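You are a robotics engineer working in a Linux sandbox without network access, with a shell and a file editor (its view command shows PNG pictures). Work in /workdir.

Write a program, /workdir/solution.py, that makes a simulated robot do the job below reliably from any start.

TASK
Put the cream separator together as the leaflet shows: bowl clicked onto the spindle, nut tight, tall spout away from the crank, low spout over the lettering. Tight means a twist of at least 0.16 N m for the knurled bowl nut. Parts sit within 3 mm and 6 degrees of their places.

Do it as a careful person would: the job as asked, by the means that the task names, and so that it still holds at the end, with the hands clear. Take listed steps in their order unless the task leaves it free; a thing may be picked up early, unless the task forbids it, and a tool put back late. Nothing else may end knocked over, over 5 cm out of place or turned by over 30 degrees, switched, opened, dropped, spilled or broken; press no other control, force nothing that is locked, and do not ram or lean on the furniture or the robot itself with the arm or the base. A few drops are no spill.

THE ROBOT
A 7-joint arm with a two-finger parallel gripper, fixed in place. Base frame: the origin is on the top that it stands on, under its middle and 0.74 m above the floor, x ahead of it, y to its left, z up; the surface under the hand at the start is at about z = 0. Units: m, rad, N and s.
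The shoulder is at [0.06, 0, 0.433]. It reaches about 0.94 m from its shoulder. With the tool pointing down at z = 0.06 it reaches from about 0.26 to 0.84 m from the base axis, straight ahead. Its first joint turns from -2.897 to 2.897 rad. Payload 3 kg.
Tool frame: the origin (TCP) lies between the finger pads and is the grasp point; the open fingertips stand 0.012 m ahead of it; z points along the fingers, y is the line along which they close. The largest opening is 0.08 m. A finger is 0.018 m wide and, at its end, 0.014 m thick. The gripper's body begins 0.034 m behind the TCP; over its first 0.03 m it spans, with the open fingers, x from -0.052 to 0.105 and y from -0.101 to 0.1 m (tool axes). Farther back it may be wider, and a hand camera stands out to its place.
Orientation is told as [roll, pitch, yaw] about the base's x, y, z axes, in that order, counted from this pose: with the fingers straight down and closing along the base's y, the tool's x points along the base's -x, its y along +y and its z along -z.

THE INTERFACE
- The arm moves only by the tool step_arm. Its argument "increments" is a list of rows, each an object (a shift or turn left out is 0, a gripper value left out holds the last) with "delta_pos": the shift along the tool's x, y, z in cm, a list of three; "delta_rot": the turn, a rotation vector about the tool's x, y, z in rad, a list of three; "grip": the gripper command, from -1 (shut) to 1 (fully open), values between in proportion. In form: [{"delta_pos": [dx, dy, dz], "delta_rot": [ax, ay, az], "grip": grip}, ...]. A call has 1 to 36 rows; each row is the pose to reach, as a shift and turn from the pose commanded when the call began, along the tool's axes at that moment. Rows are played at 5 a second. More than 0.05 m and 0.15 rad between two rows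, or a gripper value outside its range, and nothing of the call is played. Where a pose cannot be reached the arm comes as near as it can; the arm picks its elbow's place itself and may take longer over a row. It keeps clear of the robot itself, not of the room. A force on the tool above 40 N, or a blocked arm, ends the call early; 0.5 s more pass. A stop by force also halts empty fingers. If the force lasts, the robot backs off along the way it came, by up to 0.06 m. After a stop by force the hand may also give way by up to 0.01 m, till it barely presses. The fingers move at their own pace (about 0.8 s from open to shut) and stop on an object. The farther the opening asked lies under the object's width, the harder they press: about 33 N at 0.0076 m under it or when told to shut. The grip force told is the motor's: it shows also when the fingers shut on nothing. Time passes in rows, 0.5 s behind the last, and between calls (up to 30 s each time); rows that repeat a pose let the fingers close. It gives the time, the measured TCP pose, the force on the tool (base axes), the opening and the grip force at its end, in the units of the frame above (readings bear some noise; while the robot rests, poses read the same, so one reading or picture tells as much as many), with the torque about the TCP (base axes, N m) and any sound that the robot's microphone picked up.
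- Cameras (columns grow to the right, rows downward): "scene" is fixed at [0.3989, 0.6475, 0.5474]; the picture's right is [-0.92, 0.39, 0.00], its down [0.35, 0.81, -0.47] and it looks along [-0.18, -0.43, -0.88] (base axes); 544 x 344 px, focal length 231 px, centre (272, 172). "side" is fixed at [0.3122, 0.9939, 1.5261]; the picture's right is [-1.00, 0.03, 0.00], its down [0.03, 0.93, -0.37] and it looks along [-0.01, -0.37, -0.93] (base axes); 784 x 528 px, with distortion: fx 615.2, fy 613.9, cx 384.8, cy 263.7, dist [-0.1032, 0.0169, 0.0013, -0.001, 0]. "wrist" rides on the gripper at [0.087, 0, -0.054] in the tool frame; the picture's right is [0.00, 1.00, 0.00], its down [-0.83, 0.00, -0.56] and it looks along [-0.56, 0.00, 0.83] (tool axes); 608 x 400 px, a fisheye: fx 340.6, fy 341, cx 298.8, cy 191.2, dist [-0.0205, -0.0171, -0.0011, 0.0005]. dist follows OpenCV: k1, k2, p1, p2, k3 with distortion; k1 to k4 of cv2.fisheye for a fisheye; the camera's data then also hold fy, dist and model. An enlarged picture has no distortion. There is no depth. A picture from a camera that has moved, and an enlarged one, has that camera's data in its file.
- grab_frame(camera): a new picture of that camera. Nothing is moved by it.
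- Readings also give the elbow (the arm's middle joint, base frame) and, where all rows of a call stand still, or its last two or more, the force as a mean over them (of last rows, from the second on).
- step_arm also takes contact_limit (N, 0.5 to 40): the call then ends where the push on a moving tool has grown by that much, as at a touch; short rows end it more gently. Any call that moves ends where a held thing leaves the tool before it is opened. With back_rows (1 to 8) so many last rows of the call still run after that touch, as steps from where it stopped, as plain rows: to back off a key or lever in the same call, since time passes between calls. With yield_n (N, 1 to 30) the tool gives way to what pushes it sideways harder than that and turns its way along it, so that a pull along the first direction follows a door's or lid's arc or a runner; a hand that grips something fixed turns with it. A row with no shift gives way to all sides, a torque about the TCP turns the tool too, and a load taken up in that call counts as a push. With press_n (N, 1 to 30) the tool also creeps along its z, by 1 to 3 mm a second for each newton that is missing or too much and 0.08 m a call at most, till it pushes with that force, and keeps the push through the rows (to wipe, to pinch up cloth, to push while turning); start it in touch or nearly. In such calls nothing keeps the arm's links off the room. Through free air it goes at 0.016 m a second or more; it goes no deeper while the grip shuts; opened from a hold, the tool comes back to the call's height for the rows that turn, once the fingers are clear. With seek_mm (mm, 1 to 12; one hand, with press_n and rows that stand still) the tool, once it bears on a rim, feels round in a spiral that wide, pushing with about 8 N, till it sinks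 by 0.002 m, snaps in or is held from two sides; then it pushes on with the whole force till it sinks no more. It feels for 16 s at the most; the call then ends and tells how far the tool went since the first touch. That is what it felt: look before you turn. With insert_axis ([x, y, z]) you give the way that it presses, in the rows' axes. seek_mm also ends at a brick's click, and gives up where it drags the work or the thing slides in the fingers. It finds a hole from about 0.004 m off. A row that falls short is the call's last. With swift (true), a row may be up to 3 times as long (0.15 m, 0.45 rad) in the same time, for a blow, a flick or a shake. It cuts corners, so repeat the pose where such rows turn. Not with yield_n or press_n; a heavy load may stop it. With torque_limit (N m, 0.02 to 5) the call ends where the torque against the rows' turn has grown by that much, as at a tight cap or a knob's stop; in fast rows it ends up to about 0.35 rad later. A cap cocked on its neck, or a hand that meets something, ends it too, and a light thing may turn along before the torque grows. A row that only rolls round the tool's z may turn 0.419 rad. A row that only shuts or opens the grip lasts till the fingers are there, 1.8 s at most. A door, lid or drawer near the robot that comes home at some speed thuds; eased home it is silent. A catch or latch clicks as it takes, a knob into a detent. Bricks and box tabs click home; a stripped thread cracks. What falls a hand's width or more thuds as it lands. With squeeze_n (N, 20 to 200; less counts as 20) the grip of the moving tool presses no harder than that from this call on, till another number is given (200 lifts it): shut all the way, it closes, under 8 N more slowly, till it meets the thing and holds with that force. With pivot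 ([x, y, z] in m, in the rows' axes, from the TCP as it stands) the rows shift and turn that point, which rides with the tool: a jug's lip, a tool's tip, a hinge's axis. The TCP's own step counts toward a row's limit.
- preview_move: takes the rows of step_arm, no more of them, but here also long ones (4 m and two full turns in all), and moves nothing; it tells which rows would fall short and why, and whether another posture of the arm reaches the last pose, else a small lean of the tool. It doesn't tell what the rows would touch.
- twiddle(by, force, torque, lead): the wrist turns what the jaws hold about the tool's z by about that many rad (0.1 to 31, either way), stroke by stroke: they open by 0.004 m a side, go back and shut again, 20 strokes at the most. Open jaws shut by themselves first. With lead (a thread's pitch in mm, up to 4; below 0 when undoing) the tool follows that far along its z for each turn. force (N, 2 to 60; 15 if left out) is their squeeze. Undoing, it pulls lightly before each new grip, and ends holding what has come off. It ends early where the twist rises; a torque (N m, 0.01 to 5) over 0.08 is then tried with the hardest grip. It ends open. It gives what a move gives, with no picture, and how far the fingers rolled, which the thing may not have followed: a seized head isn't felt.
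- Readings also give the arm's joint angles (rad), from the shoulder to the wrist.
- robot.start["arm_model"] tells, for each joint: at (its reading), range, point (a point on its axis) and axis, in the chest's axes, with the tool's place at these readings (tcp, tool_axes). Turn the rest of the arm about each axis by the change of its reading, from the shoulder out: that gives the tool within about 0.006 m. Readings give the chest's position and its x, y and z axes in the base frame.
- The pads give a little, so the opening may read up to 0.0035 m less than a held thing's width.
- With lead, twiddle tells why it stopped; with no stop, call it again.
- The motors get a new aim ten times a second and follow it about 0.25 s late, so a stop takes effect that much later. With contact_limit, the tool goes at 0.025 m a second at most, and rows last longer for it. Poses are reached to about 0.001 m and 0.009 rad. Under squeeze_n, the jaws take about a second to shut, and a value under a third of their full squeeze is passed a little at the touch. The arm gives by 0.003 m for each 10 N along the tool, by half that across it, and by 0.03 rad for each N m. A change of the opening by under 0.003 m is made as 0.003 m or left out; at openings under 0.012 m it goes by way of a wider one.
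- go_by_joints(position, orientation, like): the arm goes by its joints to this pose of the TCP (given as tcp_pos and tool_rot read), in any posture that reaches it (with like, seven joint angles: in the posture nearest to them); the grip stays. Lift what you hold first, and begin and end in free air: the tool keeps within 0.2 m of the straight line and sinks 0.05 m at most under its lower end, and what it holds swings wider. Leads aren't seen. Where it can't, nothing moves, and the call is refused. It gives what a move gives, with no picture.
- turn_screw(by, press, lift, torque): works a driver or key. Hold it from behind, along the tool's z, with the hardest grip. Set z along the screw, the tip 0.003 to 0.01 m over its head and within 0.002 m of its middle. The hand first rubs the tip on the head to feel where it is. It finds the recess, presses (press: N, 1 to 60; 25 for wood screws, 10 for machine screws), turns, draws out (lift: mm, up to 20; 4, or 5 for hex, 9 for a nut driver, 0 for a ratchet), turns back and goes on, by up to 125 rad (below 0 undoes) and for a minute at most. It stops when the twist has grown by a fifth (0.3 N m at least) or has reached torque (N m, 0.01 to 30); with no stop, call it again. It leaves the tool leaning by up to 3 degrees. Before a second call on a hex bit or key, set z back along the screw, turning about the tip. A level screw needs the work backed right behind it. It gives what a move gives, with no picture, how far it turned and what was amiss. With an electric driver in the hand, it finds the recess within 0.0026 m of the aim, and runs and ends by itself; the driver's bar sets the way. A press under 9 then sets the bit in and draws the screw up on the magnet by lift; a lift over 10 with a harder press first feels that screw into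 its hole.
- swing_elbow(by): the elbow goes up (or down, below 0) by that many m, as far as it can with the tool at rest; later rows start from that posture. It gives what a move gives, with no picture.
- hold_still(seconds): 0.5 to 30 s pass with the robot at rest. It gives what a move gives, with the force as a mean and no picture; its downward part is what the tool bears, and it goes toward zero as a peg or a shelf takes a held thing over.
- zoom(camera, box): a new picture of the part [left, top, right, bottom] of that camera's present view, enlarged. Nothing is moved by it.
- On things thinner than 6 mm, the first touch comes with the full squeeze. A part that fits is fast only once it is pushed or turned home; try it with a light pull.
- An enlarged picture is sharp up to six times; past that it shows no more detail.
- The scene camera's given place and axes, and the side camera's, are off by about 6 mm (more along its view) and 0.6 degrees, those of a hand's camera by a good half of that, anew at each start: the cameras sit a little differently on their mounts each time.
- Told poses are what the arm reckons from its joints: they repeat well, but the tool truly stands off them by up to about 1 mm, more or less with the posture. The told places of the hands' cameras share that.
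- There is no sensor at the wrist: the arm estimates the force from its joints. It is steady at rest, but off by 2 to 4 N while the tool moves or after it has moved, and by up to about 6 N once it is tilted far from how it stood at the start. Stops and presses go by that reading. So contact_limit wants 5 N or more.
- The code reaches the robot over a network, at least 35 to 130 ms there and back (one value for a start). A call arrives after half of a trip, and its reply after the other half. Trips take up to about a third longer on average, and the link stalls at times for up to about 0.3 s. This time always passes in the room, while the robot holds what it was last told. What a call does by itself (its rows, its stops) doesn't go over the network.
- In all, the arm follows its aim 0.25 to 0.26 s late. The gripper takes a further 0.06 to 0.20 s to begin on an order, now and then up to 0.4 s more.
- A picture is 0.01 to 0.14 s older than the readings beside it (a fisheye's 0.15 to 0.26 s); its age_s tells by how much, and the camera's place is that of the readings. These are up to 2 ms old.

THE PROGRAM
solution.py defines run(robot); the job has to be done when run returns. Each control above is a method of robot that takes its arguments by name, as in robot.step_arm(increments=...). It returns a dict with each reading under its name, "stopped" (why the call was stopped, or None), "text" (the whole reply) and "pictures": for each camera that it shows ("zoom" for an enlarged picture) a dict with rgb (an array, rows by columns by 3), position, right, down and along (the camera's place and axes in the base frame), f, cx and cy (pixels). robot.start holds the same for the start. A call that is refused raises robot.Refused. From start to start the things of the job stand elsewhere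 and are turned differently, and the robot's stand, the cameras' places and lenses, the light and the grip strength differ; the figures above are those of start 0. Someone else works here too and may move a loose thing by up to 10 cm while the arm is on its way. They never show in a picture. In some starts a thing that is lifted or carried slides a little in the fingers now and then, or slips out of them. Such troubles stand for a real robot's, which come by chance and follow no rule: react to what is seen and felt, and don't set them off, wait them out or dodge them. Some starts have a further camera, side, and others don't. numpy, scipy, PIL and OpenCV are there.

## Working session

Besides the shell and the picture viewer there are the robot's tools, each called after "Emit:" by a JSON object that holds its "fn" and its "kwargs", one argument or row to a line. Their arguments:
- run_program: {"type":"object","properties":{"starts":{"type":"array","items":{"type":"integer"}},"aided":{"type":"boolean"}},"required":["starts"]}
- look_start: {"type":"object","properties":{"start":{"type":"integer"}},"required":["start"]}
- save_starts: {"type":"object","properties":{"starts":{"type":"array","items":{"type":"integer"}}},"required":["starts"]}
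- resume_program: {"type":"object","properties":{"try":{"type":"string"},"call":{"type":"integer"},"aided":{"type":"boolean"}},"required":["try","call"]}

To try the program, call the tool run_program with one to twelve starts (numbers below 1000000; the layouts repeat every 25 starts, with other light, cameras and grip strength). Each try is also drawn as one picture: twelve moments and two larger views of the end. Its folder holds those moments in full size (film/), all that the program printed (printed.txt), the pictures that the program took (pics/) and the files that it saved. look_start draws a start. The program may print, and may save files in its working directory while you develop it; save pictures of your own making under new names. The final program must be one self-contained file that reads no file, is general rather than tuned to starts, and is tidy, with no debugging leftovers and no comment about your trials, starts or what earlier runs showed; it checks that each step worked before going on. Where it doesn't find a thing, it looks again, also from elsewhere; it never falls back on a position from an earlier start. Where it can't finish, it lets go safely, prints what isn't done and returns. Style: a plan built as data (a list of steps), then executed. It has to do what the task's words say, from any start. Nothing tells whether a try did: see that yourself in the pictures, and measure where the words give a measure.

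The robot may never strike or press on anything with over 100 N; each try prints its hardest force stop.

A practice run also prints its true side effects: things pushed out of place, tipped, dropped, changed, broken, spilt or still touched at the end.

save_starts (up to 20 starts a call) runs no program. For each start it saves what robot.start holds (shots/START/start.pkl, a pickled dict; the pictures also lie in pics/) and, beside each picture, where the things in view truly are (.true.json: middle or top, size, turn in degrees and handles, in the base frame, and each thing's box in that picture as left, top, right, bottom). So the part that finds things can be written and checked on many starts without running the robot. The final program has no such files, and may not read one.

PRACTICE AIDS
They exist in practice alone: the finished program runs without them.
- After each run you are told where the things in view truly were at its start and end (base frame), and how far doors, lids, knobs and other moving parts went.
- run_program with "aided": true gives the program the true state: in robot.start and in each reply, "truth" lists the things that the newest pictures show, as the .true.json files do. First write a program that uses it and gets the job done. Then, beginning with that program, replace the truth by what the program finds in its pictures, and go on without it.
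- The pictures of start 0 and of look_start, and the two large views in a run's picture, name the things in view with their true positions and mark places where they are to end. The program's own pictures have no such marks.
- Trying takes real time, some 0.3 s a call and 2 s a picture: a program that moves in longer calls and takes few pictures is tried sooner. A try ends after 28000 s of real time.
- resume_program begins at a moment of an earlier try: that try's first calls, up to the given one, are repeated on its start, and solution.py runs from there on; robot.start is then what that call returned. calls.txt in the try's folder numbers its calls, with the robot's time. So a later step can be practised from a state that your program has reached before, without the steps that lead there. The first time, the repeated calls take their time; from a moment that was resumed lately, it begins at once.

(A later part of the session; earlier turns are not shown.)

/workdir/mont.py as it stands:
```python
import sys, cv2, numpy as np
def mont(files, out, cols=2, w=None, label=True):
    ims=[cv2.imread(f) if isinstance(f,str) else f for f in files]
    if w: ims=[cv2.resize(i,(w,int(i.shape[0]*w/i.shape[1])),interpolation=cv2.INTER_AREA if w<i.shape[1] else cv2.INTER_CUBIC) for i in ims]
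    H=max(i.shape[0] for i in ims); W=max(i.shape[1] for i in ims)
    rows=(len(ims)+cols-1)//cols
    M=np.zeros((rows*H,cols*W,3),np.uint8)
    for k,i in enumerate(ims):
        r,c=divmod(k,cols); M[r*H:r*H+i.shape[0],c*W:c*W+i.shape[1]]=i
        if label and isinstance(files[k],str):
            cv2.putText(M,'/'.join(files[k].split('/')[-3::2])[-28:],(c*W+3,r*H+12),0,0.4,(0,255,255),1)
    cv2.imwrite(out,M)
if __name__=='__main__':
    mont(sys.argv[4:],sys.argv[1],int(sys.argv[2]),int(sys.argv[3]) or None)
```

```bash
cd /workdir && cat src/a_geom.py src/b_shapes.py src/c_cam.py
```

```text
import itertools
import math
from dataclasses import dataclass
from functools import cached_property, lru_cache

import cv2
import numpy as np
from scipy.optimize import least_squares
from scipy.spatial.transform import Rotation

MM = 1e-3
UP = np.array([0.0, 0.0, 1.0])
TOOL_DOWN = np.diag([-1.0, 1.0, -1.0])


class Trouble(Exception):
    """A step did not work out; the text says what was seen or felt."""


# ---------------------------------------------------------------- geometry

def norm(v):
    return np.linalg.norm(v, axis=-1)


def unit(v):
    v = np.asarray(v, float)
    return v / (norm(v)[..., None] + 1e-12)


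def turn(vector):
    return cv2.Rodrigues(np.asarray(vector, float))[0]


def turn_of(matrix):
    return Rotation.from_matrix(matrix).as_rotvec()


def heading(angle):
    return np.array([math.cos(angle), math.sin(angle), 0.0])


def bearing(v):
    return math.atan2(v[1], v[0])


def wrap(angle):
    return (angle + math.pi) % math.tau - math.pi


def angle_between(a, b):
    return math.acos(np.clip(unit(a) @ unit(b), -1, 1))


def swing(a, b):
    """The shortest turn that takes direction a to direction b."""
    axis = np.cross(a, b)
    return turn(unit(axis if norm(axis) > 1e-9 else [1, 0, 0]) * angle_between(a, b))


def thinned(items, most):
    return items if len(items) <= most else items[np.linspace(0, len(items) - 1, most).astype(int)]


def circle(count):
    return np.arange(count) * math.tau / count


class Pose:
    """A rigid placement: called on points it maps them, and `@` chains two."""

    def __init__(self, p=(0, 0, 0), R=np.eye(3)):
        self.p, self.R = np.array(p, float), np.array(R, float)

    def __call__(self, points):
        return np.asarray(points, float) @ self.R.T + self.p

    def __matmul__(self, other):
        return Pose(self(other.p), self.R @ other.R)

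    @property
    def inverse(self):
        return Pose(-self.R.T @ self.p, self.R.T)

    @property
    def axis(self):
        return self.R[:, 2]

    @property
    def yaw(self):
        return bearing(self.R[:, 0])

    @property
    def tilt(self):
        return angle_between(self.axis, UP)

    def shifted(self, by):
        return Pose(self.p + by, self.R)

    def turned(self, vector, about):
        R = turn(vector)
        return Pose(about + R @ (self.p - about), R @ self.R)


def upright(p, yaw=0.0):
    return Pose(p, turn(UP * yaw))


# ---------------------------------------------------------------- solids

class Lathe:
    """A turned solid, from a closed (radius, height) profile in mm that runs
    outward along the underside and back along the top. A third entry marks a
    corner that is too faint to look for."""

    def __init__(self, profile, pose=Pose()):
        self.faint = [len(corner) > 2 or corner[0] == 0 for corner in profile]
        self.corners = np.array([corner[:2] for corner in profile]) * MM
        self.sides = [(a, b) for a, b in zip(self.corners, np.roll(self.corners, -1, 0)) if a[0] + b[0] > 0]
        self.pose = pose

    @staticmethod
    def ring(radius, height, count):
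        angles = (np.arange(count) + 0.5) * math.tau / count
        spokes = np.c_[np.cos(angles), np.sin(angles), np.zeros(count)]
        return radius * spokes + height * UP, np.cross(UP, spokes)

    def edges(self, eye):
        """Points and tangents on the creases, and on the outline as seen from eye."""
        eye = self.pose.inverse(eye)
        lines = [self.ring(r, z, int(330 * math.sqrt(r))) for (r, z), faint in zip(self.corners, self.faint) if not faint]
        for a, b in self.sides:
            dr, dz = b - a
            graze = (dz * a[0] + dr * (eye[2] - a[1])) / (dz * norm(eye[:2]) + 1e-9) if dz > 2 * MM else 1
            if abs(graze) < 0.97:
                count = max(2, int(norm(b - a) / (3 * MM)))
                along = a + np.outer((np.arange(count) + 0.5) / count, b - a)
                for side in (-1, 1):
                    plane = np.array([heading(bearing(eye) + side * math.acos(graze)), UP])
                    lines.append((along @ plane, np.tile(unit(b - a) @ plane, (count, 1))))
        if not lines:
            return np.zeros((0, 3)), np.zeros((0, 3))
        points, tangents = map(np.concatenate, zip(*lines))
        return self.pose(points), tangents @ self.pose.R.T

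    def surface(self, spacing):
        rings = [self.ring(r, z, 1 + int(math.tau * r / spacing))[0]
                 for a, b in self.sides for r, z in np.linspace(a, b, 1 + int(norm(b - a) / spacing), endpoint=False)]
        return self.pose(np.concatenate(rings))

    def hides(self, points, eye):
        back = self.pose.inverse
        p = back(points)
        d = unit(back(eye) - p)
        (r0, z0), (r1, z1) = (np.array(ends).T[:, :, None] for ends in zip(*self.sides))
        flat = abs(z1 - z0) < 1e-5
        t = (z0 - p[:, 2]) / (d[:, 2] + 1e-12)
        r = np.hypot(p[:, 0] + t * d[:, 0], p[:, 1] + t * d[:, 1])
        hit = flat & (t > MM / 2) & ((r - r0) * (r - r1) < 0)
        slope = (r1 - r0) / np.where(flat, 1, z1 - z0)
        wall = r0 + slope * (p[:, 2] - z0)
        a = (d[:, :2] ** 2).sum(1) - (slope * d[:, 2]) ** 2 + 1e-12
        b = (p[:, :2] * d[:, :2]).sum(1) - wall * slope * d[:, 2]
        root = b * b - a * ((p[:, :2] ** 2).sum(1) - wall ** 2)
        for side in (-1, 1):
            t = (side * np.sqrt(np.maximum(root, 0)) - b) / a
            z = p[:, 2] + t * d[:, 2]
            hit |= ~flat & (root > 1e-12) & (t > MM / 2) & ((z - z0) * (z - z1) < 0)
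        return hit.any(0)

    def distance(self, points):
        """How far the points are from the solid; below zero inside it."""
        p = self.pose.inverse(points)
        q = np.stack([norm(p[..., :2]), p[..., 2]], -1)
        gap, inside = np.inf, False
        for a, b in self.sides:
            along = np.clip((q - a) @ (b - a) / ((b - a) @ (b - a)), 0, 1)
            gap = np.minimum(gap, norm(q - a - along[..., None] * (b - a)))
            if a[1] != b[1]:
                wall = a[0] + (q[..., 1] - a[1]) * (b[0] - a[0]) / (b[1] - a[1])
                inside ^= ((a[1] > q[..., 1]) != (b[1] > q[..., 1])) & (q[..., 0] < wall)
        return np.where(inside, -gap, gap)


class Block:
    """A box, from its x, y and z ranges in mm."""

    def __init__(self, x, y, z, pose=Pose()):
        low, high = np.sort([x, y, z], axis=1).T * MM
        self.half = (high - low) / 2
        self.pose = pose @ Pose((low + high) / 2)

    def lattice(self, spacing):
        axes = [np.linspace(-h, h, 2 + int(2 * h / spacing)) for h in self.half]
        points = np.stack(np.meshgrid(*axes), -1).reshape(-1, 3)
        return points, abs(points) > self.half - 1e-9

    def edges(self, eye):
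        points, outer = self.lattice(max(3 * MM, self.half.max() / 20))
        on_edge = outer.sum(1) == 2
        return self.pose(points[on_edge]), ~outer[on_edge] @ self.pose.R.T

    def surface(self, spacing):
        points, outer = self.lattice(spacing)
        return self.pose(points[outer.any(1)])

    def hides(self, points, eye):
        back = self.pose.inverse
        p = back(points)
        d = unit(back(eye) - p) + 1e-12
        t = np.sort([(0.1 * MM - self.half - p) / d, (self.half - 0.1 * MM - p) / d], axis=0)
        return t[1].min(1) > np.maximum(t[0].max(1), 0)

    def distance(self, points):
        q = abs(self.pose.inverse(points)) - self.half
        return norm(np.maximum(q, 0)) + np.minimum(q.max(-1), 0)


class Drilled(Block):
    """A box with a hole down its middle."""

    def distance(self, points):
        return np.maximum(super().distance(points), 6 * MM - norm(self.pose.inverse(points)[..., :2]))


class Shape:
    """A rigid thing made of solids, with its origin under the middle of its foot. `colours`
    maps heights (mm) to the colour below them; `rests` are the tilts (degrees) it can lie at."""

    def __init__(self, *solids, colours=None, rests=(0,)):
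        self.solids, self.colours, self.rests = solids, colours or {}, np.radians(rests)
        self.round = len(solids) == 1 and isinstance(solids[0], Lathe)

    @cached_property
    def cloud(self):
        points = np.concatenate([solid.surface(5 * MM if self.radius < 0.12 else 9 * MM) for solid in self.solids])
        return points[self.distance(points) < MM / 2]

    @cached_property
    def sketch(self):
        """Fewer points than the cloud, but with all corners."""
        return np.concatenate([solid.surface(12 * MM) for solid in self.solids])

    @cached_property
    def bounds(self):
        return self.sketch.min(0), self.sketch.max(0)

    @cached_property
    def middle(self):
        return UP * sum(self.bounds) / 2

    @cached_property
    def radius(self):
        return norm(self.sketch - self.middle).max()

    def hides(self, points, eye):
        return np.any([solid.hides(points, eye) for solid in self.solids], axis=0)

    def distance(self, points):
        return np.min([solid.distance(points) for solid in self.solids], axis=0)

    def edges(self, eye, most):
        points, tangents = map(np.concatenate, zip(*(solid.edges(eye) for solid in self.solids)))
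        points, tangents = thinned(points, most), thinned(tangents, most)
        seen = ~self.hides(points, eye)
        return points[seen], tangents[seen]

    def patches(self, eye):
        """For each colour, points of the surface that face the eye."""
        points = thinned(self.cloud, 300)
        points = points[(self.distance(points + 2 * MM * unit(eye - points)) > MM) & ~self.hides(points, eye)]
        zone = np.searchsorted(list(self.colours), points[:, 2] / MM)
        return [(points[zone == k], colour) for k, colour in enumerate(self.colours.values())]


@dataclass(eq=False)
class Thing:
    """A shape at a place; score is the share of its edges that the pictures showed."""
    shape: Shape
    pose: Pose
    score: float = 0.0

    @property
    def middle(self):
        return self.pose(self.shape.middle)

    @cached_property
    def cloud(self):
        return self.pose(self.shape.cloud)

    @property
    def sketch(self):
        return self.pose(self.shape.sketch)

    def distance(self, points):
        return self.shape.distance(self.pose.inverse(points))

    def hides(self, points, eye):
        back = self.pose.inverse
        return self.shape.hides(back(points), back(eye))

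    def at(self, pose):
        return Thing(self.shape, pose, self.score)

    def shifted(self, by):
        return self.at(self.pose.shifted(by))


def along_x(x, z, droop=0.0):
    """Lays a solid's axis along x, from the point (x, 0, z) in mm."""
    return Pose(np.array([x, 0, z]) * MM, turn([0, math.pi / 2 + droop, 0]))


def rod(radius, length, pose):
    return Lathe([(0, 0), (radius, 0, FAINT), (radius, length), (0, length)], pose)


def cone(radius, shoulder, height, colour):
    return Shape(Lathe([(radius - 2, 0, FAINT), (radius, 0), (radius, 1.8), (13, shoulder), (13, height),
                        (8.3, height), (8.3, shoulder - 1, FAINT)]), colours={26: colour}, rests=(0, 125, 180))


FAINT = "faint"

# Colours as (log red/green, log blue/green).
STEEL, BRASS, COPPER, RED = (0.0, -0.04), (0.22, -0.8), (0.55, -0.5), (0.8, 0.0)
CREAM, YELLOW, BROWN, WOOD = (0.05, -0.12), (0.14, -0.57), (0.16, -0.1), (0.3, -0.4)

BOWL = Shape(Lathe([(0, 24), (5.3, 24, FAINT), (5.3, 1, FAINT), (6.4, 0), (38, 0), (38, 14), (34.4, 14), (34.4, 6, FAINT),
                    (7.9, 6), (7.9, 109.6, FAINT), (5.8, 113.4), (5.8, 123, FAINT), (5, 126), (0, 126)]),
             colours={127: STEEL}, rests=(0, 103))
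DISTRIBUTOR = cone(27, 13.7, 24, COPPER)
DISC = cone(29, 16.3, 24, STEEL)
TOP_DISC = cone(29, 16.3, 25, BRASS)
HOOD = Shape(Lathe([(31, 0), (34, 0), (34, 78.5), (16, 97.6), (16, 107.8), (8.2, 107.8), (8.2, 95, FAINT), (31, 77, FAINT)]),
             colours={108: STEEL}, rests=(0, 90))
NUT = Shape(Lathe([(6, 0), (15.8, 0), (15.8, 15), (6, 15)]), colours={16: BRASS}, rests=(0, 90))
TALL_SPOUT = Shape(Lathe([(41, 0), (45, 0), (45, 5, FAINT), (49.9, 5), (49.9, 87), (45.9, 87), (45.9, 70, FAINT), (32.9, 70),
                          (32.9, 67), (41, 67, FAINT)]), rod(7, 59, along_x(49, 76, 0.14)), colours={88: STEEL})
LOW_SPOUT = Shape(Lathe([(20.9, 0, FAINT), (45, 0), (45, 5, FAINT), (49.9, 5), (49.9, 41), (45.9, 41), (45.9, 10, FAINT), (20.9, 10)]),
                  rod(7, 59, along_x(49, 19.4, 0.14)), colours={42: YELLOW})
CHAMBER = Shape(Lathe([(4, 0, FAINT), (45, 0), (45, 7, FAINT), (49.9, 7), (49.9, 10), (29, 10, FAINT), (29, 39.2), (25.5, 39.2),
                       (25.5, 10, FAINT), (4, 10)]), colours={40: STEEL})
FLOAT = Shape(Lathe([(0, 0), (22, 0), (22, 8), (6, 11), (6, 25), (0, 25)]), colours={26: COPPER}, rests=(0, 133))
TANK = Shape(Lathe([(4.9, 0, FAINT), (24.5, 0, FAINT), (24.5, 6, FAINT), (32.5, 6, FAINT), (32.5, 14, FAINT), (62, 30),
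                    (63.5, 64, FAINT), (65, 64), (65, 68), (62, 68), (59.5, 28), (31, 12, FAINT), (11, 12, FAINT), (11, 26),
                    (4.9, 26)]), colours={69: CREAM})
STOPPER = Shape(Lathe([(0, 0), (4.5, 0), (4.9, 60.5, FAINT), (7.5, 60.5), (11, 64.3, FAINT), (11, 76.3, FAINT),
                       (7, 80), (0, 80)]), colours={60: BRASS, 81: BROWN}, rests=(86, 0))
HOUSING = Shape(Lathe([(0, 12), (47, 12, FAINT), (35, 26, FAINT), (35, 72, FAINT), (51, 86.5), (51, 125), (46, 125), (46, 92, FAINT),
                       (13, 92, FAINT), (13, 96.3), (5, 96.3, FAINT), (5, 118.5, FAINT), (3.3, 120), (0, 120)]),
                Block((-70, 70), (-65, 65), (0, 11)),
                Lathe([(0, 0), (27, 0, FAINT), (27, 34), (18, 42, FAINT), (0, 42)], along_x(30, 62)),
                Block((73, 80), (-7, 7), (20, 68)),
                rod(9, 48, along_x(80, 25)), colours={126: RED})
MAT = Shape(Block((-440, 440), (-200, 130), (-10, 0)))
LEANING = Pose(R=turn([math.radians(57.7), 0, 0]))
LEAFLET = Shape(Block((-210, 210), (0, 297), (-5, 0), LEANING),
                *(Block((x, x), (7, 266), (0.5, 0.5), LEANING) for x in (-202.5, -122, -40.5, 40.5, 122, 202.5)),
                *(Block((-202, 202), (y, y), (0.5, 0.5), LEANING) for y in (6.7, 93, 180, 266)))
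PEDESTAL = Shape(Block((-200, 150), (-220, 220), (55, 105)), 
                 Lathe([(0, 0), (100, 0), (100, 300), (0, 300)], Pose([0.05, 0, 0.1])))
HOLDER = Shape(Drilled((-20, 20), (-20, 20), (0, 20)), Lathe([(5.2, 1, FAINT), (6, 1, FAINT), (6, 20, FAINT), (5.2, 20)]),
               colours={21: WOOD})


@lru_cache(maxsize=64)
def hand(gap):
    """The gripper in tool axes: two pads, two shanks, body, cameras and wrist."""
    g = gap / MM / 2
    return Shape(*(Block((-9, 9), (s * g, s * (g + 14.5)), (-6, 12)) for s in (-1, 1)),
                 *(Block((-10.5, 10.5), (s * (g + 8), s * (g + 21)), (-15, -6)) for s in (-1, 1)),
                 *(Block((-10.5, 10.5), (s * (g + 11), s * (g + 26)), (-34, -15)) for s in (-1, 1)),
                 Block((-22, 22), (-101, 101), (-60, -34)), Block((-29, 29), (-101, 101), (-110, -60)),
                 Block((-52, -29), (-17, 17), (-82, -44)),
                 Block((-14, 14), (-14, 14), (-14, 14), Pose([0.094, 0, -0.065], turn([0, -0.6, 0]))),
                 Block((29, 85), (-6, 6), (-96, -68)), Block((-44, 44), (-88, 103), (-148, -110)),
                 Block((-45, 45), (-45, 45), (-265, -148)))


# ---------------------------------------------------------------- pictures

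class Lens:
    """Pinhole or fisheye projection from camera axes to pixels."""

    def __init__(self, picture):
        self.focal = np.array([picture["f"], picture.get("fy", picture["f"])])
        self.centre = np.array([picture["cx"], picture["cy"]])
        self.size = np.array(picture["rgb"].shape[1::-1])
        self.fisheye = picture["dist"] if picture.get("model") == "fisheye" else None

    def pixels(self, q):
        if self.fisheye is None:
            return q[..., :2] / np.maximum(q[..., 2:], 1e-4) * self.focal + self.centre
        t = np.minimum(np.arctan2(norm(q[..., :2]), q[..., 2]), 1.4)[..., None]
        bent = t * (1 + sum(k * t ** (2 * i + 2) for i, k in enumerate(self.fisheye)))
        return unit(q[..., :2]) * bent * self.focal + self.centre


def told_camera(picture):
    u, _, vt = np.linalg.svd(np.array([picture[k] for k in ("right", "down", "along")]).T)
    return Pose(picture["position"], u @ vt)


class View:
    """A picture of the hand's camera, with its edges sorted by direction."""
    DIRECTIONS = 12

    def __init__(self, picture, correction, gripper):
        self.lens, self.told, self.gripper = Lens(picture), told_camera(picture), gripper
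        self.camera = self.told @ correction
        rgb = picture["rgb"].astype(np.float32)
        log = cv2.GaussianBlur(np.log(rgb + 20), (0, 0), 1.0)
        self.tint = log[..., [0, 2]] - log[..., [1]]
        root = np.sqrt(rgb + 15) / 5.5
        grey = root.mean(2, keepdims=True)
        smooth = cv2.GaussianBlur(grey, (0, 0), 1.0)[..., None] + cv2.GaussianBlur(root - grey, (0, 0), 1.5)
        self.gradient = [cv2.Sobel(smooth, -1, dx, 1 - dx) / 8 for dx in (1, 0)]

    @cached_property
    def edge_distance(self):
        """Per direction, each pixel's distance to the nearest edge that runs that way."""
        gx, gy = self.gradient
        xx, yy, xy = (gx * gx).mean(2), (gy * gy).mean(2), (gx * gy).mean(2)
        size = np.sqrt(xx + yy)
        xx, yy, xy = (cv2.GaussianBlur(a, (0, 0), 1.0) for a in (xx, yy, xy))
        normal = np.arctan2(2 * xy, xx - yy) / 2
        floor = max(0.005, 2.6 * np.percentile(size, 25))
        dx, dy = (np.int16(np.minimum(size / floor, 300) * 100 * f(normal)) for f in (np.cos, np.sin))
        edges = cv2.Canny(dx, dy, 100, 180, L2gradient=True) > 0
        maps = []
        for k in range(self.DIRECTIONS):
            off = abs(wrap(2 * (normal - k * math.pi / self.DIRECTIONS))) / 2
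            maps.append(cv2.distanceTransform(np.uint8(~(edges & (off < 0.27))), cv2.DIST_L2, 3))
        return np.pad(np.minimum(maps, 200)[:, 1:-1, 1:-1], ((0, 0), (1, 1), (1, 1)), constant_values=200)

    def pixels(self, points):
        return self.lens.pixels(self.camera.inverse(points))

    def scale(self, point):
        """Metres to a pixel at that point."""
        return max(self.camera.inverse(point)[2], 0.02) / self.lens.focal[0]

    def within(self, uv, border=3):
        return ((uv > border) & (uv < self.lens.size - border)).all(-1)

    def shows(self, points, others=()):
        seen = self.within(self.pixels(points)) & ~self.gripper.hides(points, self.camera.p)
        middle = points.mean(0) if len(points) else self.camera.p
        spread = norm(points - middle).max(initial=0)
        ray = unit(self.camera.p - middle)
        for other in others:
            if norm(np.cross(other.middle - middle, ray)) < other.shape.radius + spread:
                seen &= ~other.hides(points, self.camera.p)
        return seen

    def outline(self, thing, others=(), most=2000):
        """The thing's edge points that this picture should show, with their tangents."""
        points, tangents = thing.shape.edges(thing.pose.inverse(self.camera.p), most)
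        points, tangents = thing.pose(points), tangents @ thing.pose.R.T
        seen = self.shows(points, others)
        return points[seen], tangents[seen]

    def normals(self, points, tangents):
        run = unit(self.pixels(points + 1e-4 * tangents) - self.pixels(points))
        return np.stack([-run[..., 1], run[..., 0]], -1)

    def lookup(self, image, points, *lead):
        uv = np.clip(self.pixels(points) + 0.5, 0, self.lens.size - 1).astype(int)
        return image[(*lead, uv[..., 1], uv[..., 0])]

    def agreement(self, points, normals, tolerance):
        """From 0 to 1: how near each point is to an edge of the right direction."""
        direction = np.rint(np.arctan2(normals[..., 1], normals[..., 0]) * self.DIRECTIONS / math.pi).astype(int)
        miss = self.lookup(self.edge_distance, points, direction % self.DIRECTIONS)
        width = max(1.3, tolerance / self.scale(points.reshape(-1, 3)[0]))
        return np.exp(-0.5 * (miss / width) ** 2)

    def colour_miss(self, points, colour):
        return norm(np.median(self.lookup(self.tint, points), -2) - colour)

    def nearest_edges(self, uv, normals, reach):
        """Along each normal: the offset of the best edge within reach (pixels), and its weight."""
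        steps = np.arange(-reach, reach + 0.01, 0.5)
        grid = np.float32(uv[:, None] + steps[:, None] * normals[:, None])
        gx, gy = (cv2.remap(g, grid[..., 0], grid[..., 1], cv2.INTER_CUBIC) for g in self.gradient)
        nx, ny = normals.T[:, :, None, None]
        across, along = norm(gx * nx + gy * ny), norm(gy * nx - gx * ny)
        left, mid, right = across[:, :-2], across[:, 1:-1], across[:, 2:]
        clear = np.maximum(mid - 1.5 * along[:, 1:-1], 0) * (mid > left) * (mid >= right)
        weight = clear / (clear + 0.03) * np.exp(-1.4 * (steps[1:-1] / reach) ** 2)
        offset = steps[1:-1] + 0.25 * (left - right) / np.minimum(left - 2 * mid + right, -1e-9)
        best = np.arange(len(uv)), weight.argmax(1)
        return np.clip(offset[best], -reach, reach), weight[best]
```

```bash
cd /workdir && cat src/d_find.py src/e_kin.py src/f_arm.py
```

```text
# ---------------------------------------------------------------- finding things

def spread(shift=0.0, lift=0.0, tilt=0.0, yaw=0.0):
    """How far a pose may be off: x, y, z in m, then turns about them in rad."""
    return np.diag([shift, shift, lift, tilt, tilt, yaw])


def nudged(thing, change):
    return Thing(thing.shape, thing.pose.turned(change[3:], thing.middle).shifted(change[:3]))


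def rate(thing, views, others=(), tolerance=0.35 * MM):
    """The share of the thing's visible edges that the pictures show."""
    marks = [np.zeros(12)]
    for view in views:
        points, tangents = view.outline(thing, others)
        if len(points):
            marks.append(view.agreement(points, view.normals(points, tangents), tolerance))
    return np.concatenate(marks).mean()


def anneal(thing, views, doubt, others=(), rounds=5, count=400):
    """A random search for the pose whose edges best meet those of the pictures."""
    random = np.random.default_rng(0)
    lever = np.r_[np.ones(3), np.full(3, thing.shape.radius * 0.6)]
    scatter = doubt
    for _ in range(rounds):
        changes = random.normal(size=(count, 6)) @ scatter
        changes[0] = 0
        turns = Rotation.from_rotvec(changes[:, 3:]).as_matrix()
        tolerance = max(0.4 * MM, 0.35 * (changes.std(0) * lever).max())
        marks = np.zeros(count)
        for view in views:
            points, tangents = view.outline(thing, others, 220)
            if len(points):
                moved = (points - thing.middle) @ turns.transpose(0, 2, 1) + thing.middle + changes[:, None, :3]
                marks += view.agreement(moved, view.normals(points, tangents), tolerance).sum(1)
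        best = changes[np.argsort(-marks)[:count // 25]]
        thing = nudged(thing, best[:4].mean(0))
        values, vectors = np.linalg.eigh(0.75 * np.cov(best.T) + 0.15 * scatter.T @ scatter)
        scatter = (vectors * np.sqrt(np.maximum(values, 0))).T
    return thing


def edge_matches(thing, view, reach, others=()):
    """Edge points of the thing, with the pixel, normal and weight of the edge seen near each."""
    points, tangents = view.outline(thing, others)
    if not len(points):
        return points, np.zeros((0, 2)), np.zeros((0, 2)), np.zeros(0)
    uv, normals = view.pixels(points), view.normals(points, tangents)
    offset, weight = view.nearest_edges(uv, normals, max(2.0, reach / view.scale(thing.middle)))
    return points, uv + normals * offset[:, None], normals, weight


def polish(thing, views, doubt, others=(), reaches=(1.5, 1.0, 0.7, 0.4)):
    """Fits the pose to the edges nearby by robust least squares."""
    for reach in np.array(reaches) * MM:
        rows, misses, weights = [np.zeros((1, 6))], [[0.0]], [[0.0]]
        for view in views:
            points, seen, normals, weight = edge_matches(thing, view, reach, others)
            scale, uv = view.scale(thing.middle), view.pixels(points)
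            slope = np.stack([((view.pixels(points + 1e-5 * e) - uv) * normals).sum(1) for e in np.eye(3)], 1) * scale / 1e-5
            rows.append(np.c_[slope, np.cross(points - thing.middle, slope)] @ doubt.T)
            misses.append(((seen - uv) * normals).sum(1) * scale)
            weights.append(weight ** 2)
        J, miss, weight = map(np.concatenate, (rows, misses, weights))
        change = np.zeros(6)
        for softness in (1 / 2, 1 / 3, 1 / 4, 1 / 4):
            w = weight / (1 + ((miss - J @ change) / (softness * reach)) ** 2) / (0.5 * MM) ** 2
            change = np.linalg.solve(J.T @ (J * w[:, None]) + np.eye(6), J.T @ (w * miss))
        thing = nudged(thing, change @ doubt)
    thing.score = rate(thing, views, others)
    return thing


def fit(thing, views, doubt, others=()):
    """The better of a fit from where the thing is thought to be and a fit after a search."""
    starts = thing, anneal(thing, views, doubt, others)
    return max((polish(start, views, doubt, others) for start in starts), key=lambda t: t.score)


def colour_miss(thing, views, others=()):
    """How far the thing's colours in the pictures are from those of its material."""
    misses = []
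    for view in views:
        zones = [(thing.pose(points), colour) for points, colour in thing.shape.patches(thing.pose.inverse(view.camera.p))]
        zones = [(points[view.shows(points, others)], colour) for points, colour in zones]
        misses += [max(view.colour_miss(*zone) for zone in zones if len(zone[0]) > 3)] if any(
            len(points) > 3 for points, _ in zones) else []
    return np.median(misses) if misses else 0.0


def best_spin(thing, views, others=()):
    """The thing turned about its own axis so that it fits best."""
    spun = (Thing(thing.shape, thing.pose @ upright([0, 0, 0], yaw)) for yaw in circle(60))
    return max(spun, key=lambda t: rate(t, views, others, 2 * MM))


def resting(shape, tilt, yaw):
    """The shape's pose when it rests on the origin, so tilted and turned."""
    R = turn(UP * yaw) @ turn([0, tilt, 0])
    return Pose(-R @ shape.middle * [1, 1, 0] - UP * (shape.cloud @ R[2]).min(), R)


def scan(shape, tilt, yaws, view, spots, tolerance):
    """Tries the shape, at one tilt and some yaws, on each spot that it might rest on."""
    found = []
    spots = spots[view.within(view.pixels(spots))]
    tiles = np.floor(spots[:, :2] / 0.16).astype(int) @ [1000, 1]
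    rests = [resting(shape, tilt, yaw) for yaw in yaws]
    for tile in np.unique(tiles):
        here = spots[tiles == tile]
        centre = here.mean(0)
        for rest in rests:
            pose = rest.shifted(centre)
            eye = pose.inverse(view.camera.p)
            points, tangents = shape.edges(eye, 240)
            points, normals = pose(points), view.normals(pose(points), tangents @ pose.R.T)
            shifts = here - centre
            for most, keep in ((16, len(here) // 12 + 6), (240, 30)):
                marks = view.agreement(thinned(points, most) + shifts[:, None], thinned(normals, most), tolerance).mean(1)
                order = np.argsort(-marks)[:keep]
                shifts, marks = shifts[order], marks[order]
            for patch, colour in shape.patches(eye) if marks[0] > 0.4 else []:
                if len(patch) > 3:
                    marks -= np.maximum(view.colour_miss(pose(patch) + shifts[:, None], colour) - 0.15, 0)
            found += [Thing(shape, pose.shifted(shifts[i]), marks[i]) for i in np.argsort(-marks)[:8]]
    return found


def distinct(guesses, most):
    """The best guesses that differ from each other."""
    best = []
    for thing in sorted(guesses, key=lambda t: -t.score)[:80 * most]:
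        if len(best) < most and all(norm(thing.middle - b.middle) + thing.shape.radius * norm(thing.pose.axis - b.pose.axis)
                                    > 0.015 for b in best):
            best.append(thing)
    return best


# ---------------------------------------------------------------- the arm

class Kinematics:
    """The arm's joints as told at the start, for judging reach and posture."""

    def __init__(self, start):
        model = start["arm_model"]
        chest = Pose(start["chest position"], np.array(start["chest axes"]).T)
        self.zero = np.array(model["at"])
        self.low, self.high = np.array(model["range"]).T
        self.points = chest(model["point"])
        self.axes = unit(model["axis"]) @ chest.R.T
        self.tool = tool_pose(start)

    def forward(self, joints):
        """The tool's pose, and each joint's point and axis."""
        link, points, axes = Pose(), [], []
        for point, axis, angle in zip(self.points, self.axes, joints - self.zero):
            points.append(link(point))
            axes.append(link.R @ axis)
            link = link @ Pose().turned(axis * angle, point)
        return link @ self.tool, np.array(points), np.array(axes)

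    def azimuth(self, point):
        return bearing(point - self.points[0])

    def solve(self, goal, joints=None, margin=0.05):
        """Joint angles that reach the goal with the elbow up, or None."""
        if joints is None:
            azimuth = self.azimuth(goal.p - 0.15 * goal.axis)
            level = swing(goal.axis, -UP) @ goal.R @ TOOL_DOWN
            middle = (self.low[6] + self.high[6]) / 2
            roll = middle + wrap(azimuth - bearing(level[:, 0]) - middle)
            joints = np.array([azimuth - 0.05, 0.3, 0.05, 2.0, 0.0, 0.9, roll])
        low, high = self.low + margin, self.high - margin
        low[3], high[3] = 0.65, self.high[3] - 0.008
        for _ in range(40):
            tool, points, axes = self.forward(joints)
            error = np.r_[goal.p - tool.p, 0.3 * turn_of(goal.R @ tool.R.T)]
            if norm(error) < 4e-4:
                return joints
            freedom = np.array([1, 1, 0.25, 1, 1, 1, 1.0])
            for _ in range(2):
                J = np.c_[np.cross(axes, tool.p - points), 0.3 * axes].T * freedom
                step = freedom * (J.T @ np.linalg.solve(J @ J.T + 2e-5 * np.eye(6), error))
                freedom[(joints >= high) & (step > 0) | (joints <= low) & (step < 0)] = 0
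            joints = np.clip(joints + step / max(1, abs(step).max() / 0.4), low, high)
        return None


def tool_pose(reading):
    return Pose(reading["tcp_pos"], Rotation.from_euler("xyz", reading["tool_rot"]).as_matrix() @ TOOL_DOWN)


class Arm:
    """The robot's controls, in terms of poses in the base frame."""

    def __init__(self, robot):
        self.robot, self.reading = robot, robot.start
        self.kinematics = Kinematics(robot.start)
        picture = robot.start["pictures"]["wrist"]
        self.lens = Lens(picture)
        self.mount = self.pose.inverse @ told_camera(picture)
        self.correction = Pose()
        self.closed_on = 0.0

    @property
    def pose(self):
        return tool_pose(self.reading)

    @property
    def gap(self):
        return self.reading["finger_gap"]

    @property
    def joints(self):
        return np.array(self.reading["joint angles"])

    def do(self, control, **arguments):
        """Calls a control; gives the reason if it was stopped."""
        self.reading = getattr(self.robot, control)(**arguments)
        return self.reading["stopped"]

    def glide(self, *goals, pace=0.04, **options):
        """Moves the tool along straight lines through the goals, by at most `pace` a row."""
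        path, last = [], self.pose
        for goal in goals:
            shift, vector = goal.p - last.p, turn_of(goal.R @ last.R.T)
            count = 1 + int(max(norm(shift) / pace, norm(vector) / 0.14))
            path += [last.turned(vector * k / count, last.p).shifted(shift * k / count) for k in range(1, count + 1)]
            last = goal
        origin = self.pose
        while path:
            steps = [origin.inverse @ pose for pose in path[:18]]
            rows = [{"delta_pos": (100 * step.p).tolist(), "delta_rot": turn_of(step.R).tolist()} for step in steps]
            if self.do("step_arm", increments=rows, **options):
                return self.reading["stopped"]
            origin, path = path[len(rows) - 1], path[len(rows):]
        return None

    def travel(self, goal, joints=None):
        """Goes through free air to the goal, in an elbow-up posture."""
        joints = self.kinematics.solve(goal, joints)
        if joints is None:
            raise Trouble("a pose is out of the arm's reach")
        orientation = Rotation.from_matrix(goal.R @ TOOL_DOWN).as_euler("xyz")
        try:
            self.do("go_by_joints", position=goal.p.tolist(), orientation=orientation.tolist(), like=joints.tolist())
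        except self.robot.Refused:
            self.glide(goal)

    def set_gap(self, gap):
        return self.do("step_arm", increments=[{"grip": float(np.clip(gap / 0.04 - 1, -1, 1))}])

    def close(self):
        self.set_gap(0)
        self.closed_on = self.gap

    def aimed(self, point, distance, yaw, tilt=0.0, off=0.5):
        """The tool pose whose camera has the point at that distance, `off` rad from the fingers' direction."""
        R = turn(UP * yaw) @ turn([0, tilt, 0]) @ TOOL_DOWN
        return Pose(point - R @ (distance * np.array([-math.sin(off), 0, math.cos(off)]) + self.mount.p), R)

    def look(self, points=None, border=0.0):
        """A view from the hand: all of it, or enlarged round the points."""
        if points is None:
            picture = self.robot.grab_frame(camera="wrist")["pictures"]["wrist"]
        else:
            q = (self.pose @ self.mount @ self.correction).inverse(np.reshape(points, (-1, 3)))
            uv = self.lens.pixels(q)
            half = max(50, np.ptp(uv, axis=0).max() / 2 + border / norm(q).mean() * self.lens.focal[0])
            middle = np.clip((uv.min(0) + uv.max(0)) / 2, 50, self.lens.size - 50)
            box = np.clip([middle - half, middle + half], 0, self.lens.size).astype(int)
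            picture = self.robot.zoom(camera="wrist", box=box.ravel().tolist())["pictures"]["zoom"]
        return View(picture, self.correction, Thing(Shape(*hand(self.gap).solids[:6]), self.pose))
```

```bash
cd /workdir && cat src/g_scene.py src/i_grasp.py; cat dev/lib.py
```

```text
# ---------------------------------------------------------------- the scene

def grid(centre, half_x, half_y, step):
    xs, ys = (np.arange(-half, half + step / 2, step) for half in (half_x, half_y))
    return centre(np.stack(np.meshgrid(xs, ys, [0.0]), -1).reshape(-1, 3))


def housing_in(view):
    """The best fit of the housing among the red places of the view."""
    spots = grid(Pose(UP * 0.01), 0.8, 0.8, 0.006)
    cups = spots + 0.1 * UP
    red = view.within(view.pixels(cups)) & (norm(view.lookup(view.tint, cups) - RED) < 0.4)
    guesses = distinct(scan(HOUSING, 0, circle(24), view, spots[red], 0.004), 4)
    return max((fit(guess, [view], spread(0.004, 0.006, 0.015, 0.1)) for guess in guesses), key=lambda t: t.score, default=None)


def calibrate(housing, views):
    """The camera's offset on its mount, and the housing's pose, on which all views agree."""
    matches = []
    for view in views:
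        alone = fit(housing, [view], spread(0.006, 0.005, 0.015, 0.03))
        points, *seen = edge_matches(alone, view, 0.5 * MM)
        matches.append((view, alone.pose.inverse(points), *seen))
    doubt = np.r_[[0.004] * 3, [0.007] * 3, 0.02, 0.02, 0.001, 0.1]

    def unpack(x):
        x = x * doubt
        return Pose(x[:3], turn(x[3:6])), upright([*(housing.pose.p[:2] + x[6:8]), 0.01 + x[8]], housing.pose.yaw + x[9])

    def misses(x):
        correction, pose = unpack(x)
        return np.concatenate([x] + [
            ((view.lens.pixels((view.told @ correction).inverse(pose(points))) - uv) * normals).sum(1)
            * weight * view.scale(housing.middle) / (2 * MM) for view, points, uv, normals, weight in matches])

    correction, pose = unpack(least_squares(misses, np.zeros(10)).x)
    return correction, Thing(HOUSING, pose)


def overlap(a, b):
    """Whether two things would take up the same room."""
    return norm(a.middle - b.middle) < a.shape.radius + b.shape.radius and (
        min(a.distance(b.cloud).min(), b.distance(a.cloud).min()) < -6 * MM or norm(a.middle - b.middle) < 0.015)


def borrowed(thing, view, known):
    """The share of the thing's edges that the view shows in front of known things, whose own they may be."""
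    points = view.outline(thing, most=100)[0]
    behind = 2 * points - view.camera.p
    hidden = [other.hides(behind, view.camera.p) for other in known if other.shape is not HOLDER]
    return np.any(hidden, 0).mean() if len(points) else 1.0


class Scene:
    """What is known of the things on the table."""

    def __init__(self, housing):
        self.mat = Thing(MAT, housing.pose)
        self.fixtures = [Thing(PEDESTAL, Pose())]
        self.stack = [housing]
        self.loose = []

    def things(self, *without):
        return [thing for thing in self.fixtures + self.stack + self.loose if thing not in without]

    def spots(self, centre, half_x, half_y, step=0.003):
        """Places round the centre where something could rest, on the mat or the table."""
        spots = grid(Pose([*centre[:2], self.mat.pose.p[2]], self.mat.pose.R), half_x, half_y, step)
        spots[self.mat.distance(spots) > MM, 2] -= 0.01
        return spots

    def grounded(self, thing, view):
        """The thing slid along the line of sight till it rests on the mat or the table."""
        ray = thing.middle - view.camera.p
        for _ in range(2):
            thing = thing.shifted(-ray / ray[2] * np.clip(self.height(thing.cloud), -0.01, 0.01))
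        return thing

    def search(self, shape, count, views, spots):
        """Up to `count` things of this shape on the spots, apart from those known."""
        known, fits, found = self.stack + self.loose, [], []
        for thing in known:
            if thing.shape is not HOLDER:
                spots = spots[norm((spots - thing.middle)[:, :2]) > 0.02]
        for tilt in shape.rests:
            yaws = circle(30) if tilt % math.pi else circle(24)[:6] if shape is HOLDER else [0]
            seen_in = {guess: view for view in views for guess in scan(shape, tilt, yaws, view, spots, 2 * MM)}
            for guess in distinct(seen_in, count + 3):
                view = [seen_in[guess]]
                thing = fit(guess, view, spread(0.003, 0.003, 0.12, 0.2), known)
                if not shape.round and thing.score > 0.4:
                    thing = fit(best_spin(thing, view, known), view, spread(0.002, 0.002, 0.05, 0.08), known)
                thing.score -= (max(0, colour_miss(thing, view, known) - 0.2) + (0.15 if thing.pose.tilt > 2 else 0)
                                + 0.6 * max(0, borrowed(thing, *view, known) - 0.3))
                fits.append(self.grounded(thing, *view))
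            found = []
            for thing in sorted(fits, key=lambda t: -t.score):
                if len(found) < count and thing.score > 0.4 and not any(overlap(thing, other) for other in known + found):
                    found.append(thing)
            if len(found) == count and found[-1].score > 0.6:
                break
        return found

    def take_stock(self, wanted, views, spots):
        """Forgets the loose things that are gone from their places, and looks for those that are missing."""
        for thing in list(self.loose):
            near = [view for view in views if view.shows(thinned(thing.cloud, 60), self.things(thing)).mean() > 0.8]
            if near and max(fit(thing, [view], spread(0.003, 0.002, 0.04, 0.04)).score for view in near) < 0.36:
                self.loose.remove(thing)
        for shape in (TANK, CHAMBER, LOW_SPOUT, TALL_SPOUT, DISC, TOP_DISC, DISTRIBUTOR, FLOAT, HOLDER, HOOD, BOWL, NUT, STOPPER):
            count = wanted.count(shape) - len(self.loose_like(shape))
            if count > 0:
                self.loose += self.search(shape, count, views, spots)

    def update(self, old, new):
        self.loose[self.loose.index(old)] = new
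        return new

    def loose_like(self, shape):
        return [thing for thing in self.loose if thing.shape is shape]

    def height(self, points):
        """How far the lowest of the points is above the mat or the table."""
        return min(self.mat.distance(points).min(), points[:, 2].min() - self.mat.pose.p[2] + 0.01)


def room(thing, others, rises=(0,), ample=0.025):
    """The least distance between the thing, raised by each of the rises, and the others."""
    low, high = thing.sketch.min(0) - ample, thing.sketch.max(0) + ample
    clouds = [other.cloud for other in others if norm((other.middle - thing.middle)[:2]) < thing.shape.radius + other.shape.radius + ample]
    points = np.concatenate(clouds + [np.zeros((0, 3))])
    points = points[((points > low) & (points < high + UP * max(rises))).all(1)]
    points = thing.pose.inverse(np.concatenate([points[points[:, 2] > low[2] + rise] - UP * rise for rise in rises]))
    low, high = thing.shape.bounds
    return thing.shape.distance(points[((points > low - ample) & (points < high + ample)).all(1)]).min(initial=ample)


# ---------------------------------------------------------------- choosing how to hold

COLUMN = np.r_[0, 0.008, 0.018, np.arange(0.03, 0.36, 0.03)]
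STEEPEST = math.radians(62)


def squared_up(thing):
    """A round thing's pose spun so that its x axis lies the way it leans."""
    if not thing.shape.round:
        return thing
    axis = thing.pose.axis
    return thing.at(Pose(thing.pose.p, turn(UP * bearing(axis)) @ turn([0, thing.pose.tilt, 0])))


def holds(grip):
    """Tool poses in the part's axes, each with a cost for being less than ideal."""
    leans = np.radians(np.arange(-grip.lean, grip.lean + 1, 15))
    for spin, lean, depth, side in itertools.product(circle(24), leans, grip.depths, (1, -1) if grip.out else (0,)):
        place = turn(UP * spin) @ [0, side * grip.out, grip.height]
        R = turn(UP * spin) @ turn([0, lean, 0]) @ TOOL_DOWN
        yield Pose((place - depth * R[:, 2]) * MM, R), 3 * abs(lean) + 0.3 * grip.depths.index(depth)


def crowding(clearance):
    return (max(0, 0.014 - clearance) / 0.004) ** 2 if clearance > 1.5 * MM else np.inf


def cheapest(options, cost_of, good):
    """The least (cost, result) among the options, each a (least possible cost, ...) tuple."""
    best = np.inf, None
    for least, *option in sorted(options, key=lambda option: option[0]):
        if least >= best[0]:
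            break
        cost, result = cost_of(*option, best[0] - least)
        if least + cost < best[0]:
            best = least + cost, result
        if best[0] < least + good:
            break
    return best


@dataclass
class Berth:
    """The poses in which a part may be set down, how far above them it may be let go,
    and the steepest that the fingers may then stand."""
    poses: list
    slide: float = 0.0
    steepest: float = STEEPEST


class Planner:
    """Finds tool poses that the arm can reach and that keep the hand clear."""

    def __init__(self, kinematics, scene):
        self.kinematics, self.scene = kinematics, scene

    def awkwardness(self, tool):
        """A quick guess at how much the wrist is strained."""
        outward = heading(self.kinematics.azimuth(tool.p))
        level = swing(tool.axis, -UP) @ tool.R @ TOOL_DOWN
        roll = abs(wrap(bearing(level[:, 0]) - bearing(outward) - math.pi / 4))
        return 0.1 * roll + 3 * max(0, roll - 2.2) + 1.5 * angle_between(tool.axis, -UP) ** 2

    def strain(self, tool, others):
        """The cost of the arm's posture, there and a little above."""
        joints = self.kinematics.solve(tool)
        if joints is None or self.kinematics.solve(tool.shifted(UP * 0.1), joints) is None:
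            return np.inf
        points = self.kinematics.forward(joints)[1]
        forearm = np.linspace(points[3], points[5], 6)
        if min(other.distance(forearm).min() for other in others) < 0.085:
            return np.inf
        margin = np.minimum(joints - self.kinematics.low, self.kinematics.high - joints)[[4, 5, 6]].min()
        return 8 * max(0, 0.4 - margin) + 2 * abs(joints[2]) + 3 * max(0, 0.25 - joints[5])

    def pick_cost(self, part, grip, hold, limit):
        tool = part.pose @ hold
        gripper, others = Thing(hand(grip.opening), tool), self.scene.things(part)
        if self.scene.height(gripper.sketch) < MM or room(gripper, [part], COLUMN[:7]) < MM:
            return np.inf
        cost = crowding(room(gripper, others, COLUMN))
        return cost + self.strain(tool, others) if cost < limit else np.inf

    def place(self, part, grip, hold, berth):
        """The cost of the best way to set a part so held in the berth, and the part's pose at release."""
        others = self.scene.things(part)

        def cost_of(pose, limit):
            for rise in np.arange(0, berth.slide + MM, 0.004):
                tool = (pose @ hold).shifted(UP * rise)
                gripper = Thing(hand(grip.release), tool)
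                clearance = room(gripper, others, COLUMN[:8])
                if clearance > (3 * MM if rise < berth.slide - 0.003 else 1.5 * MM) and self.scene.height(gripper.sketch) > MM:
                    cost = crowding(clearance + 0.004) + 20 * rise
                    return cost + (self.strain(tool, others) if cost < limit else 0), pose.shifted(UP * rise)
            return np.inf, None

        return cheapest([(self.awkwardness(pose @ hold), pose) for pose in berth.poses
                         if angle_between((pose @ hold).axis, -UP) < berth.steepest], cost_of, 0.3 + 20 * berth.slide)

    def grasp(self, part, grip, berth):
        """The cost of the best way to take the part to the berth, and the tool's pose in the part's axes."""
        def cost_of(hold, limit):
            cost = self.pick_cost(part, grip, hold, limit)
            return cost + (self.place(part, grip, hold, berth)[0] if cost < limit else 0), hold

        options = [(cost + self.awkwardness(part.pose @ hold), hold) for hold, cost in holds(grip)
                   if angle_between((part.pose @ hold).axis, -UP) < STEEPEST]
        return cheapest(options, cost_of, 1.0 + 20 * berth.slide)

    def way_out(self, part, gripper):
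        """The sideways shift, if any is needed, after which the part comes up from under its neighbours."""
        others, rises = self.scene.things(part), np.arange(0.004, 0.2, 0.006)
        enough = min(2 * MM, room(part, others) - MM)

        def cost_of(shift, limit):
            stations = [UP * 0.002 + shift * k for k in (0.33, 0.67, 1)]
            clearance = min(room(part.shifted(shift), others, rises), room(gripper.shifted(shift), others, COLUMN),
                            *(room(thing.shifted(by), others) + MM for by in stations for thing in (part, gripper)))
            return max(0, 0.005 - clearance), shift

        if room(part, others, rises) > enough:
            return np.zeros(3)
        shifts = [length * heading(angle) for length in (0, 0.01, 0.02, 0.03, 0.045) for angle in circle(12 if length else 1)]
        return cheapest([(0.02 * norm(shift), shift) for shift in shifts], cost_of, 1e-6)[1]

    def parking(self, part):
        """A berth on a free stretch of the mat, from which the part is easily taken up again."""
        scene = self.scene
        spots = scene.spots(scene.mat.pose([0, -0.035, 0]), 0.37, 0.11, 0.02)
        others = np.concatenate([thinned(thing.cloud, 300) for thing in scene.things(part)])
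        free = np.array([norm((others - spot)[:, :2]).min() for spot in spots])
        spot = spots[np.argmax(np.minimum(free, 0.13) - 0.3 * abs(norm(spots) - 0.5) - 0.05 * norm(spots - part.middle))]
        if part.shape.rests[0] == 0:
            poses = [upright(spot, yaw) for yaw in circle(12)]
        else:
            poses = [resting(part.shape, part.shape.rests[0], self.kinematics.azimuth(spot) + yaw).shifted(spot)
                     for yaw in np.radians([-60, -30, 0, 30, 60])]
        return Berth(poses)
import glob,pickle,sys,time
sys.path.insert(0,'/workdir')
for f in sorted(glob.glob('/workdir/src/*.py')): exec(compile(open(f).read(),f,'exec'))
from mont import mont
np.set_printoptions(precision=3,suppress=True,linewidth=170)
def mkview(pic,corr=Pose(),gap=0.08):
    MOUNT=Pose([0.0866,0,-0.0536],np.array([[0,1,0],[-0.8276,0,-0.5613],[-0.5613,0,0.8276]]).T)
    v=View(pic,corr,Thing(hand(gap),told_camera(pic)@MOUNT.inverse)); v.rgb=pic['rgb']; 
    v.gripper=Thing(Shape(*hand(gap).solids[:7]),v.gripper.pose)
    return v
def overlay(v,things,others=(),r=1.2,gamma=0.8):
    im=(255*(v.rgb[...,::-1]/255.)**gamma).astype(np.uint8).copy()
    for t in things:
        P,T=v.outline(t,[o for o in others if o is not t])
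        if not len(P): continue
        a=v.agreement(P,v.normals(P,T),0.35*MM)
        for u,s in zip(v.pixels(P),a): cv2.circle(im,(int(u[0]*8),int(u[1]*8)),int(r*8),(0,255,0) if s>0.5 else (255,0,255),-1,cv2.LINE_AA,3)
    return im
def tune(make,x,pose,vs,steps=(3,1.5,0.7,0.3),names=None,others=()):
    x=np.array(x,float)
    for st in steps:
        f=lambda x: rate(Thing(make(x),pose),vs,others,tolerance=max(st*0.5,0.25)*MM)
        best=f(x)
        for it in range(4):
            imp=False
            for i in range(len(x)):
                for d in (-st,st):
                    y=x.copy(); y[i]+=d; s=f(y)
                    if s>best+1e-4: best,x,imp=s,y,True
            if not imp: break
    print(np.round(x,1),round(best,3)); return x
NAMES={'copper distributor':DISTRIBUTOR,'skimming disc':DISC,'brass top disc':TOP_DISC,'bowl hood':HOOD,'tall milk spout':TALL_SPOUT,'low cream spout':LOW_SPOUT,'float chamber':CHAMBER,'copper float':FLOAT,'milk tank':TANK,'tank stopper':STOPPER,'bowl bottom':BOWL,'nut':NUT,'holder':HOLDER,'leaflet':LEAFLET,'housing':HOUSING}
NAME={v:k for k,v in NAMES.items()}
def centre(t): return t.pose(t.shape.middle+[0.029 if t.shape in (TALL_SPOUT,LOW_SPOUT) else 0,0,0])
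def vs_truth(t,truth):
    c=[x for x in truth if x['name']==NAME[t.shape]]
    if not c: return None
    x=min(c,key=lambda x:norm(np.array(x['centre'])-centre(t)))
    return (centre(t)-x['centre'])*1000,math.degrees(t.pose.tilt)-x['tilt']
def unpack(d,corr):
    v=View(d['pic'],corr,Thing(Shape(*hand(0.08).solids[:6]),Pose(*d['tool']))); v.rgb=d['pic']['rgb']; return v
def load(f):
    D=pickle.load(open(f,'rb')); corr=Pose(*D['corr']); D['views']=[unpack(d,corr) for d in D['O']]; D['cal']=[unpack(d,corr) for d in D['V']]; D['housing']=Thing(HOUSING,Pose(*D['H'])); return D
SH={k:v for k,v in list(globals().items()) if isinstance(v,Shape)}
up=lambda t: t and Thing(SH[t[0]],Pose(t[1],t[2]),t[3])
def rview(r,corr=None):
    pic=dict(r['pic'],rgb=cv2.imdecode(r['pic']['png'],1)); v=View(pic,corr or Pose(*r['corr']),Thing(Shape(*hand(r['gap']).solids[:6]),Pose(*r['tool']))); v.rgb=pic['rgb']; v.rec=r; return v
def runviews(run): return pickle.load(open(f'/workdir/runs/{run}/views.pkl','rb'))
def runstates(run): return pickle.load(open(f'/workdir/runs/{run}/states.pkl','rb'))
```

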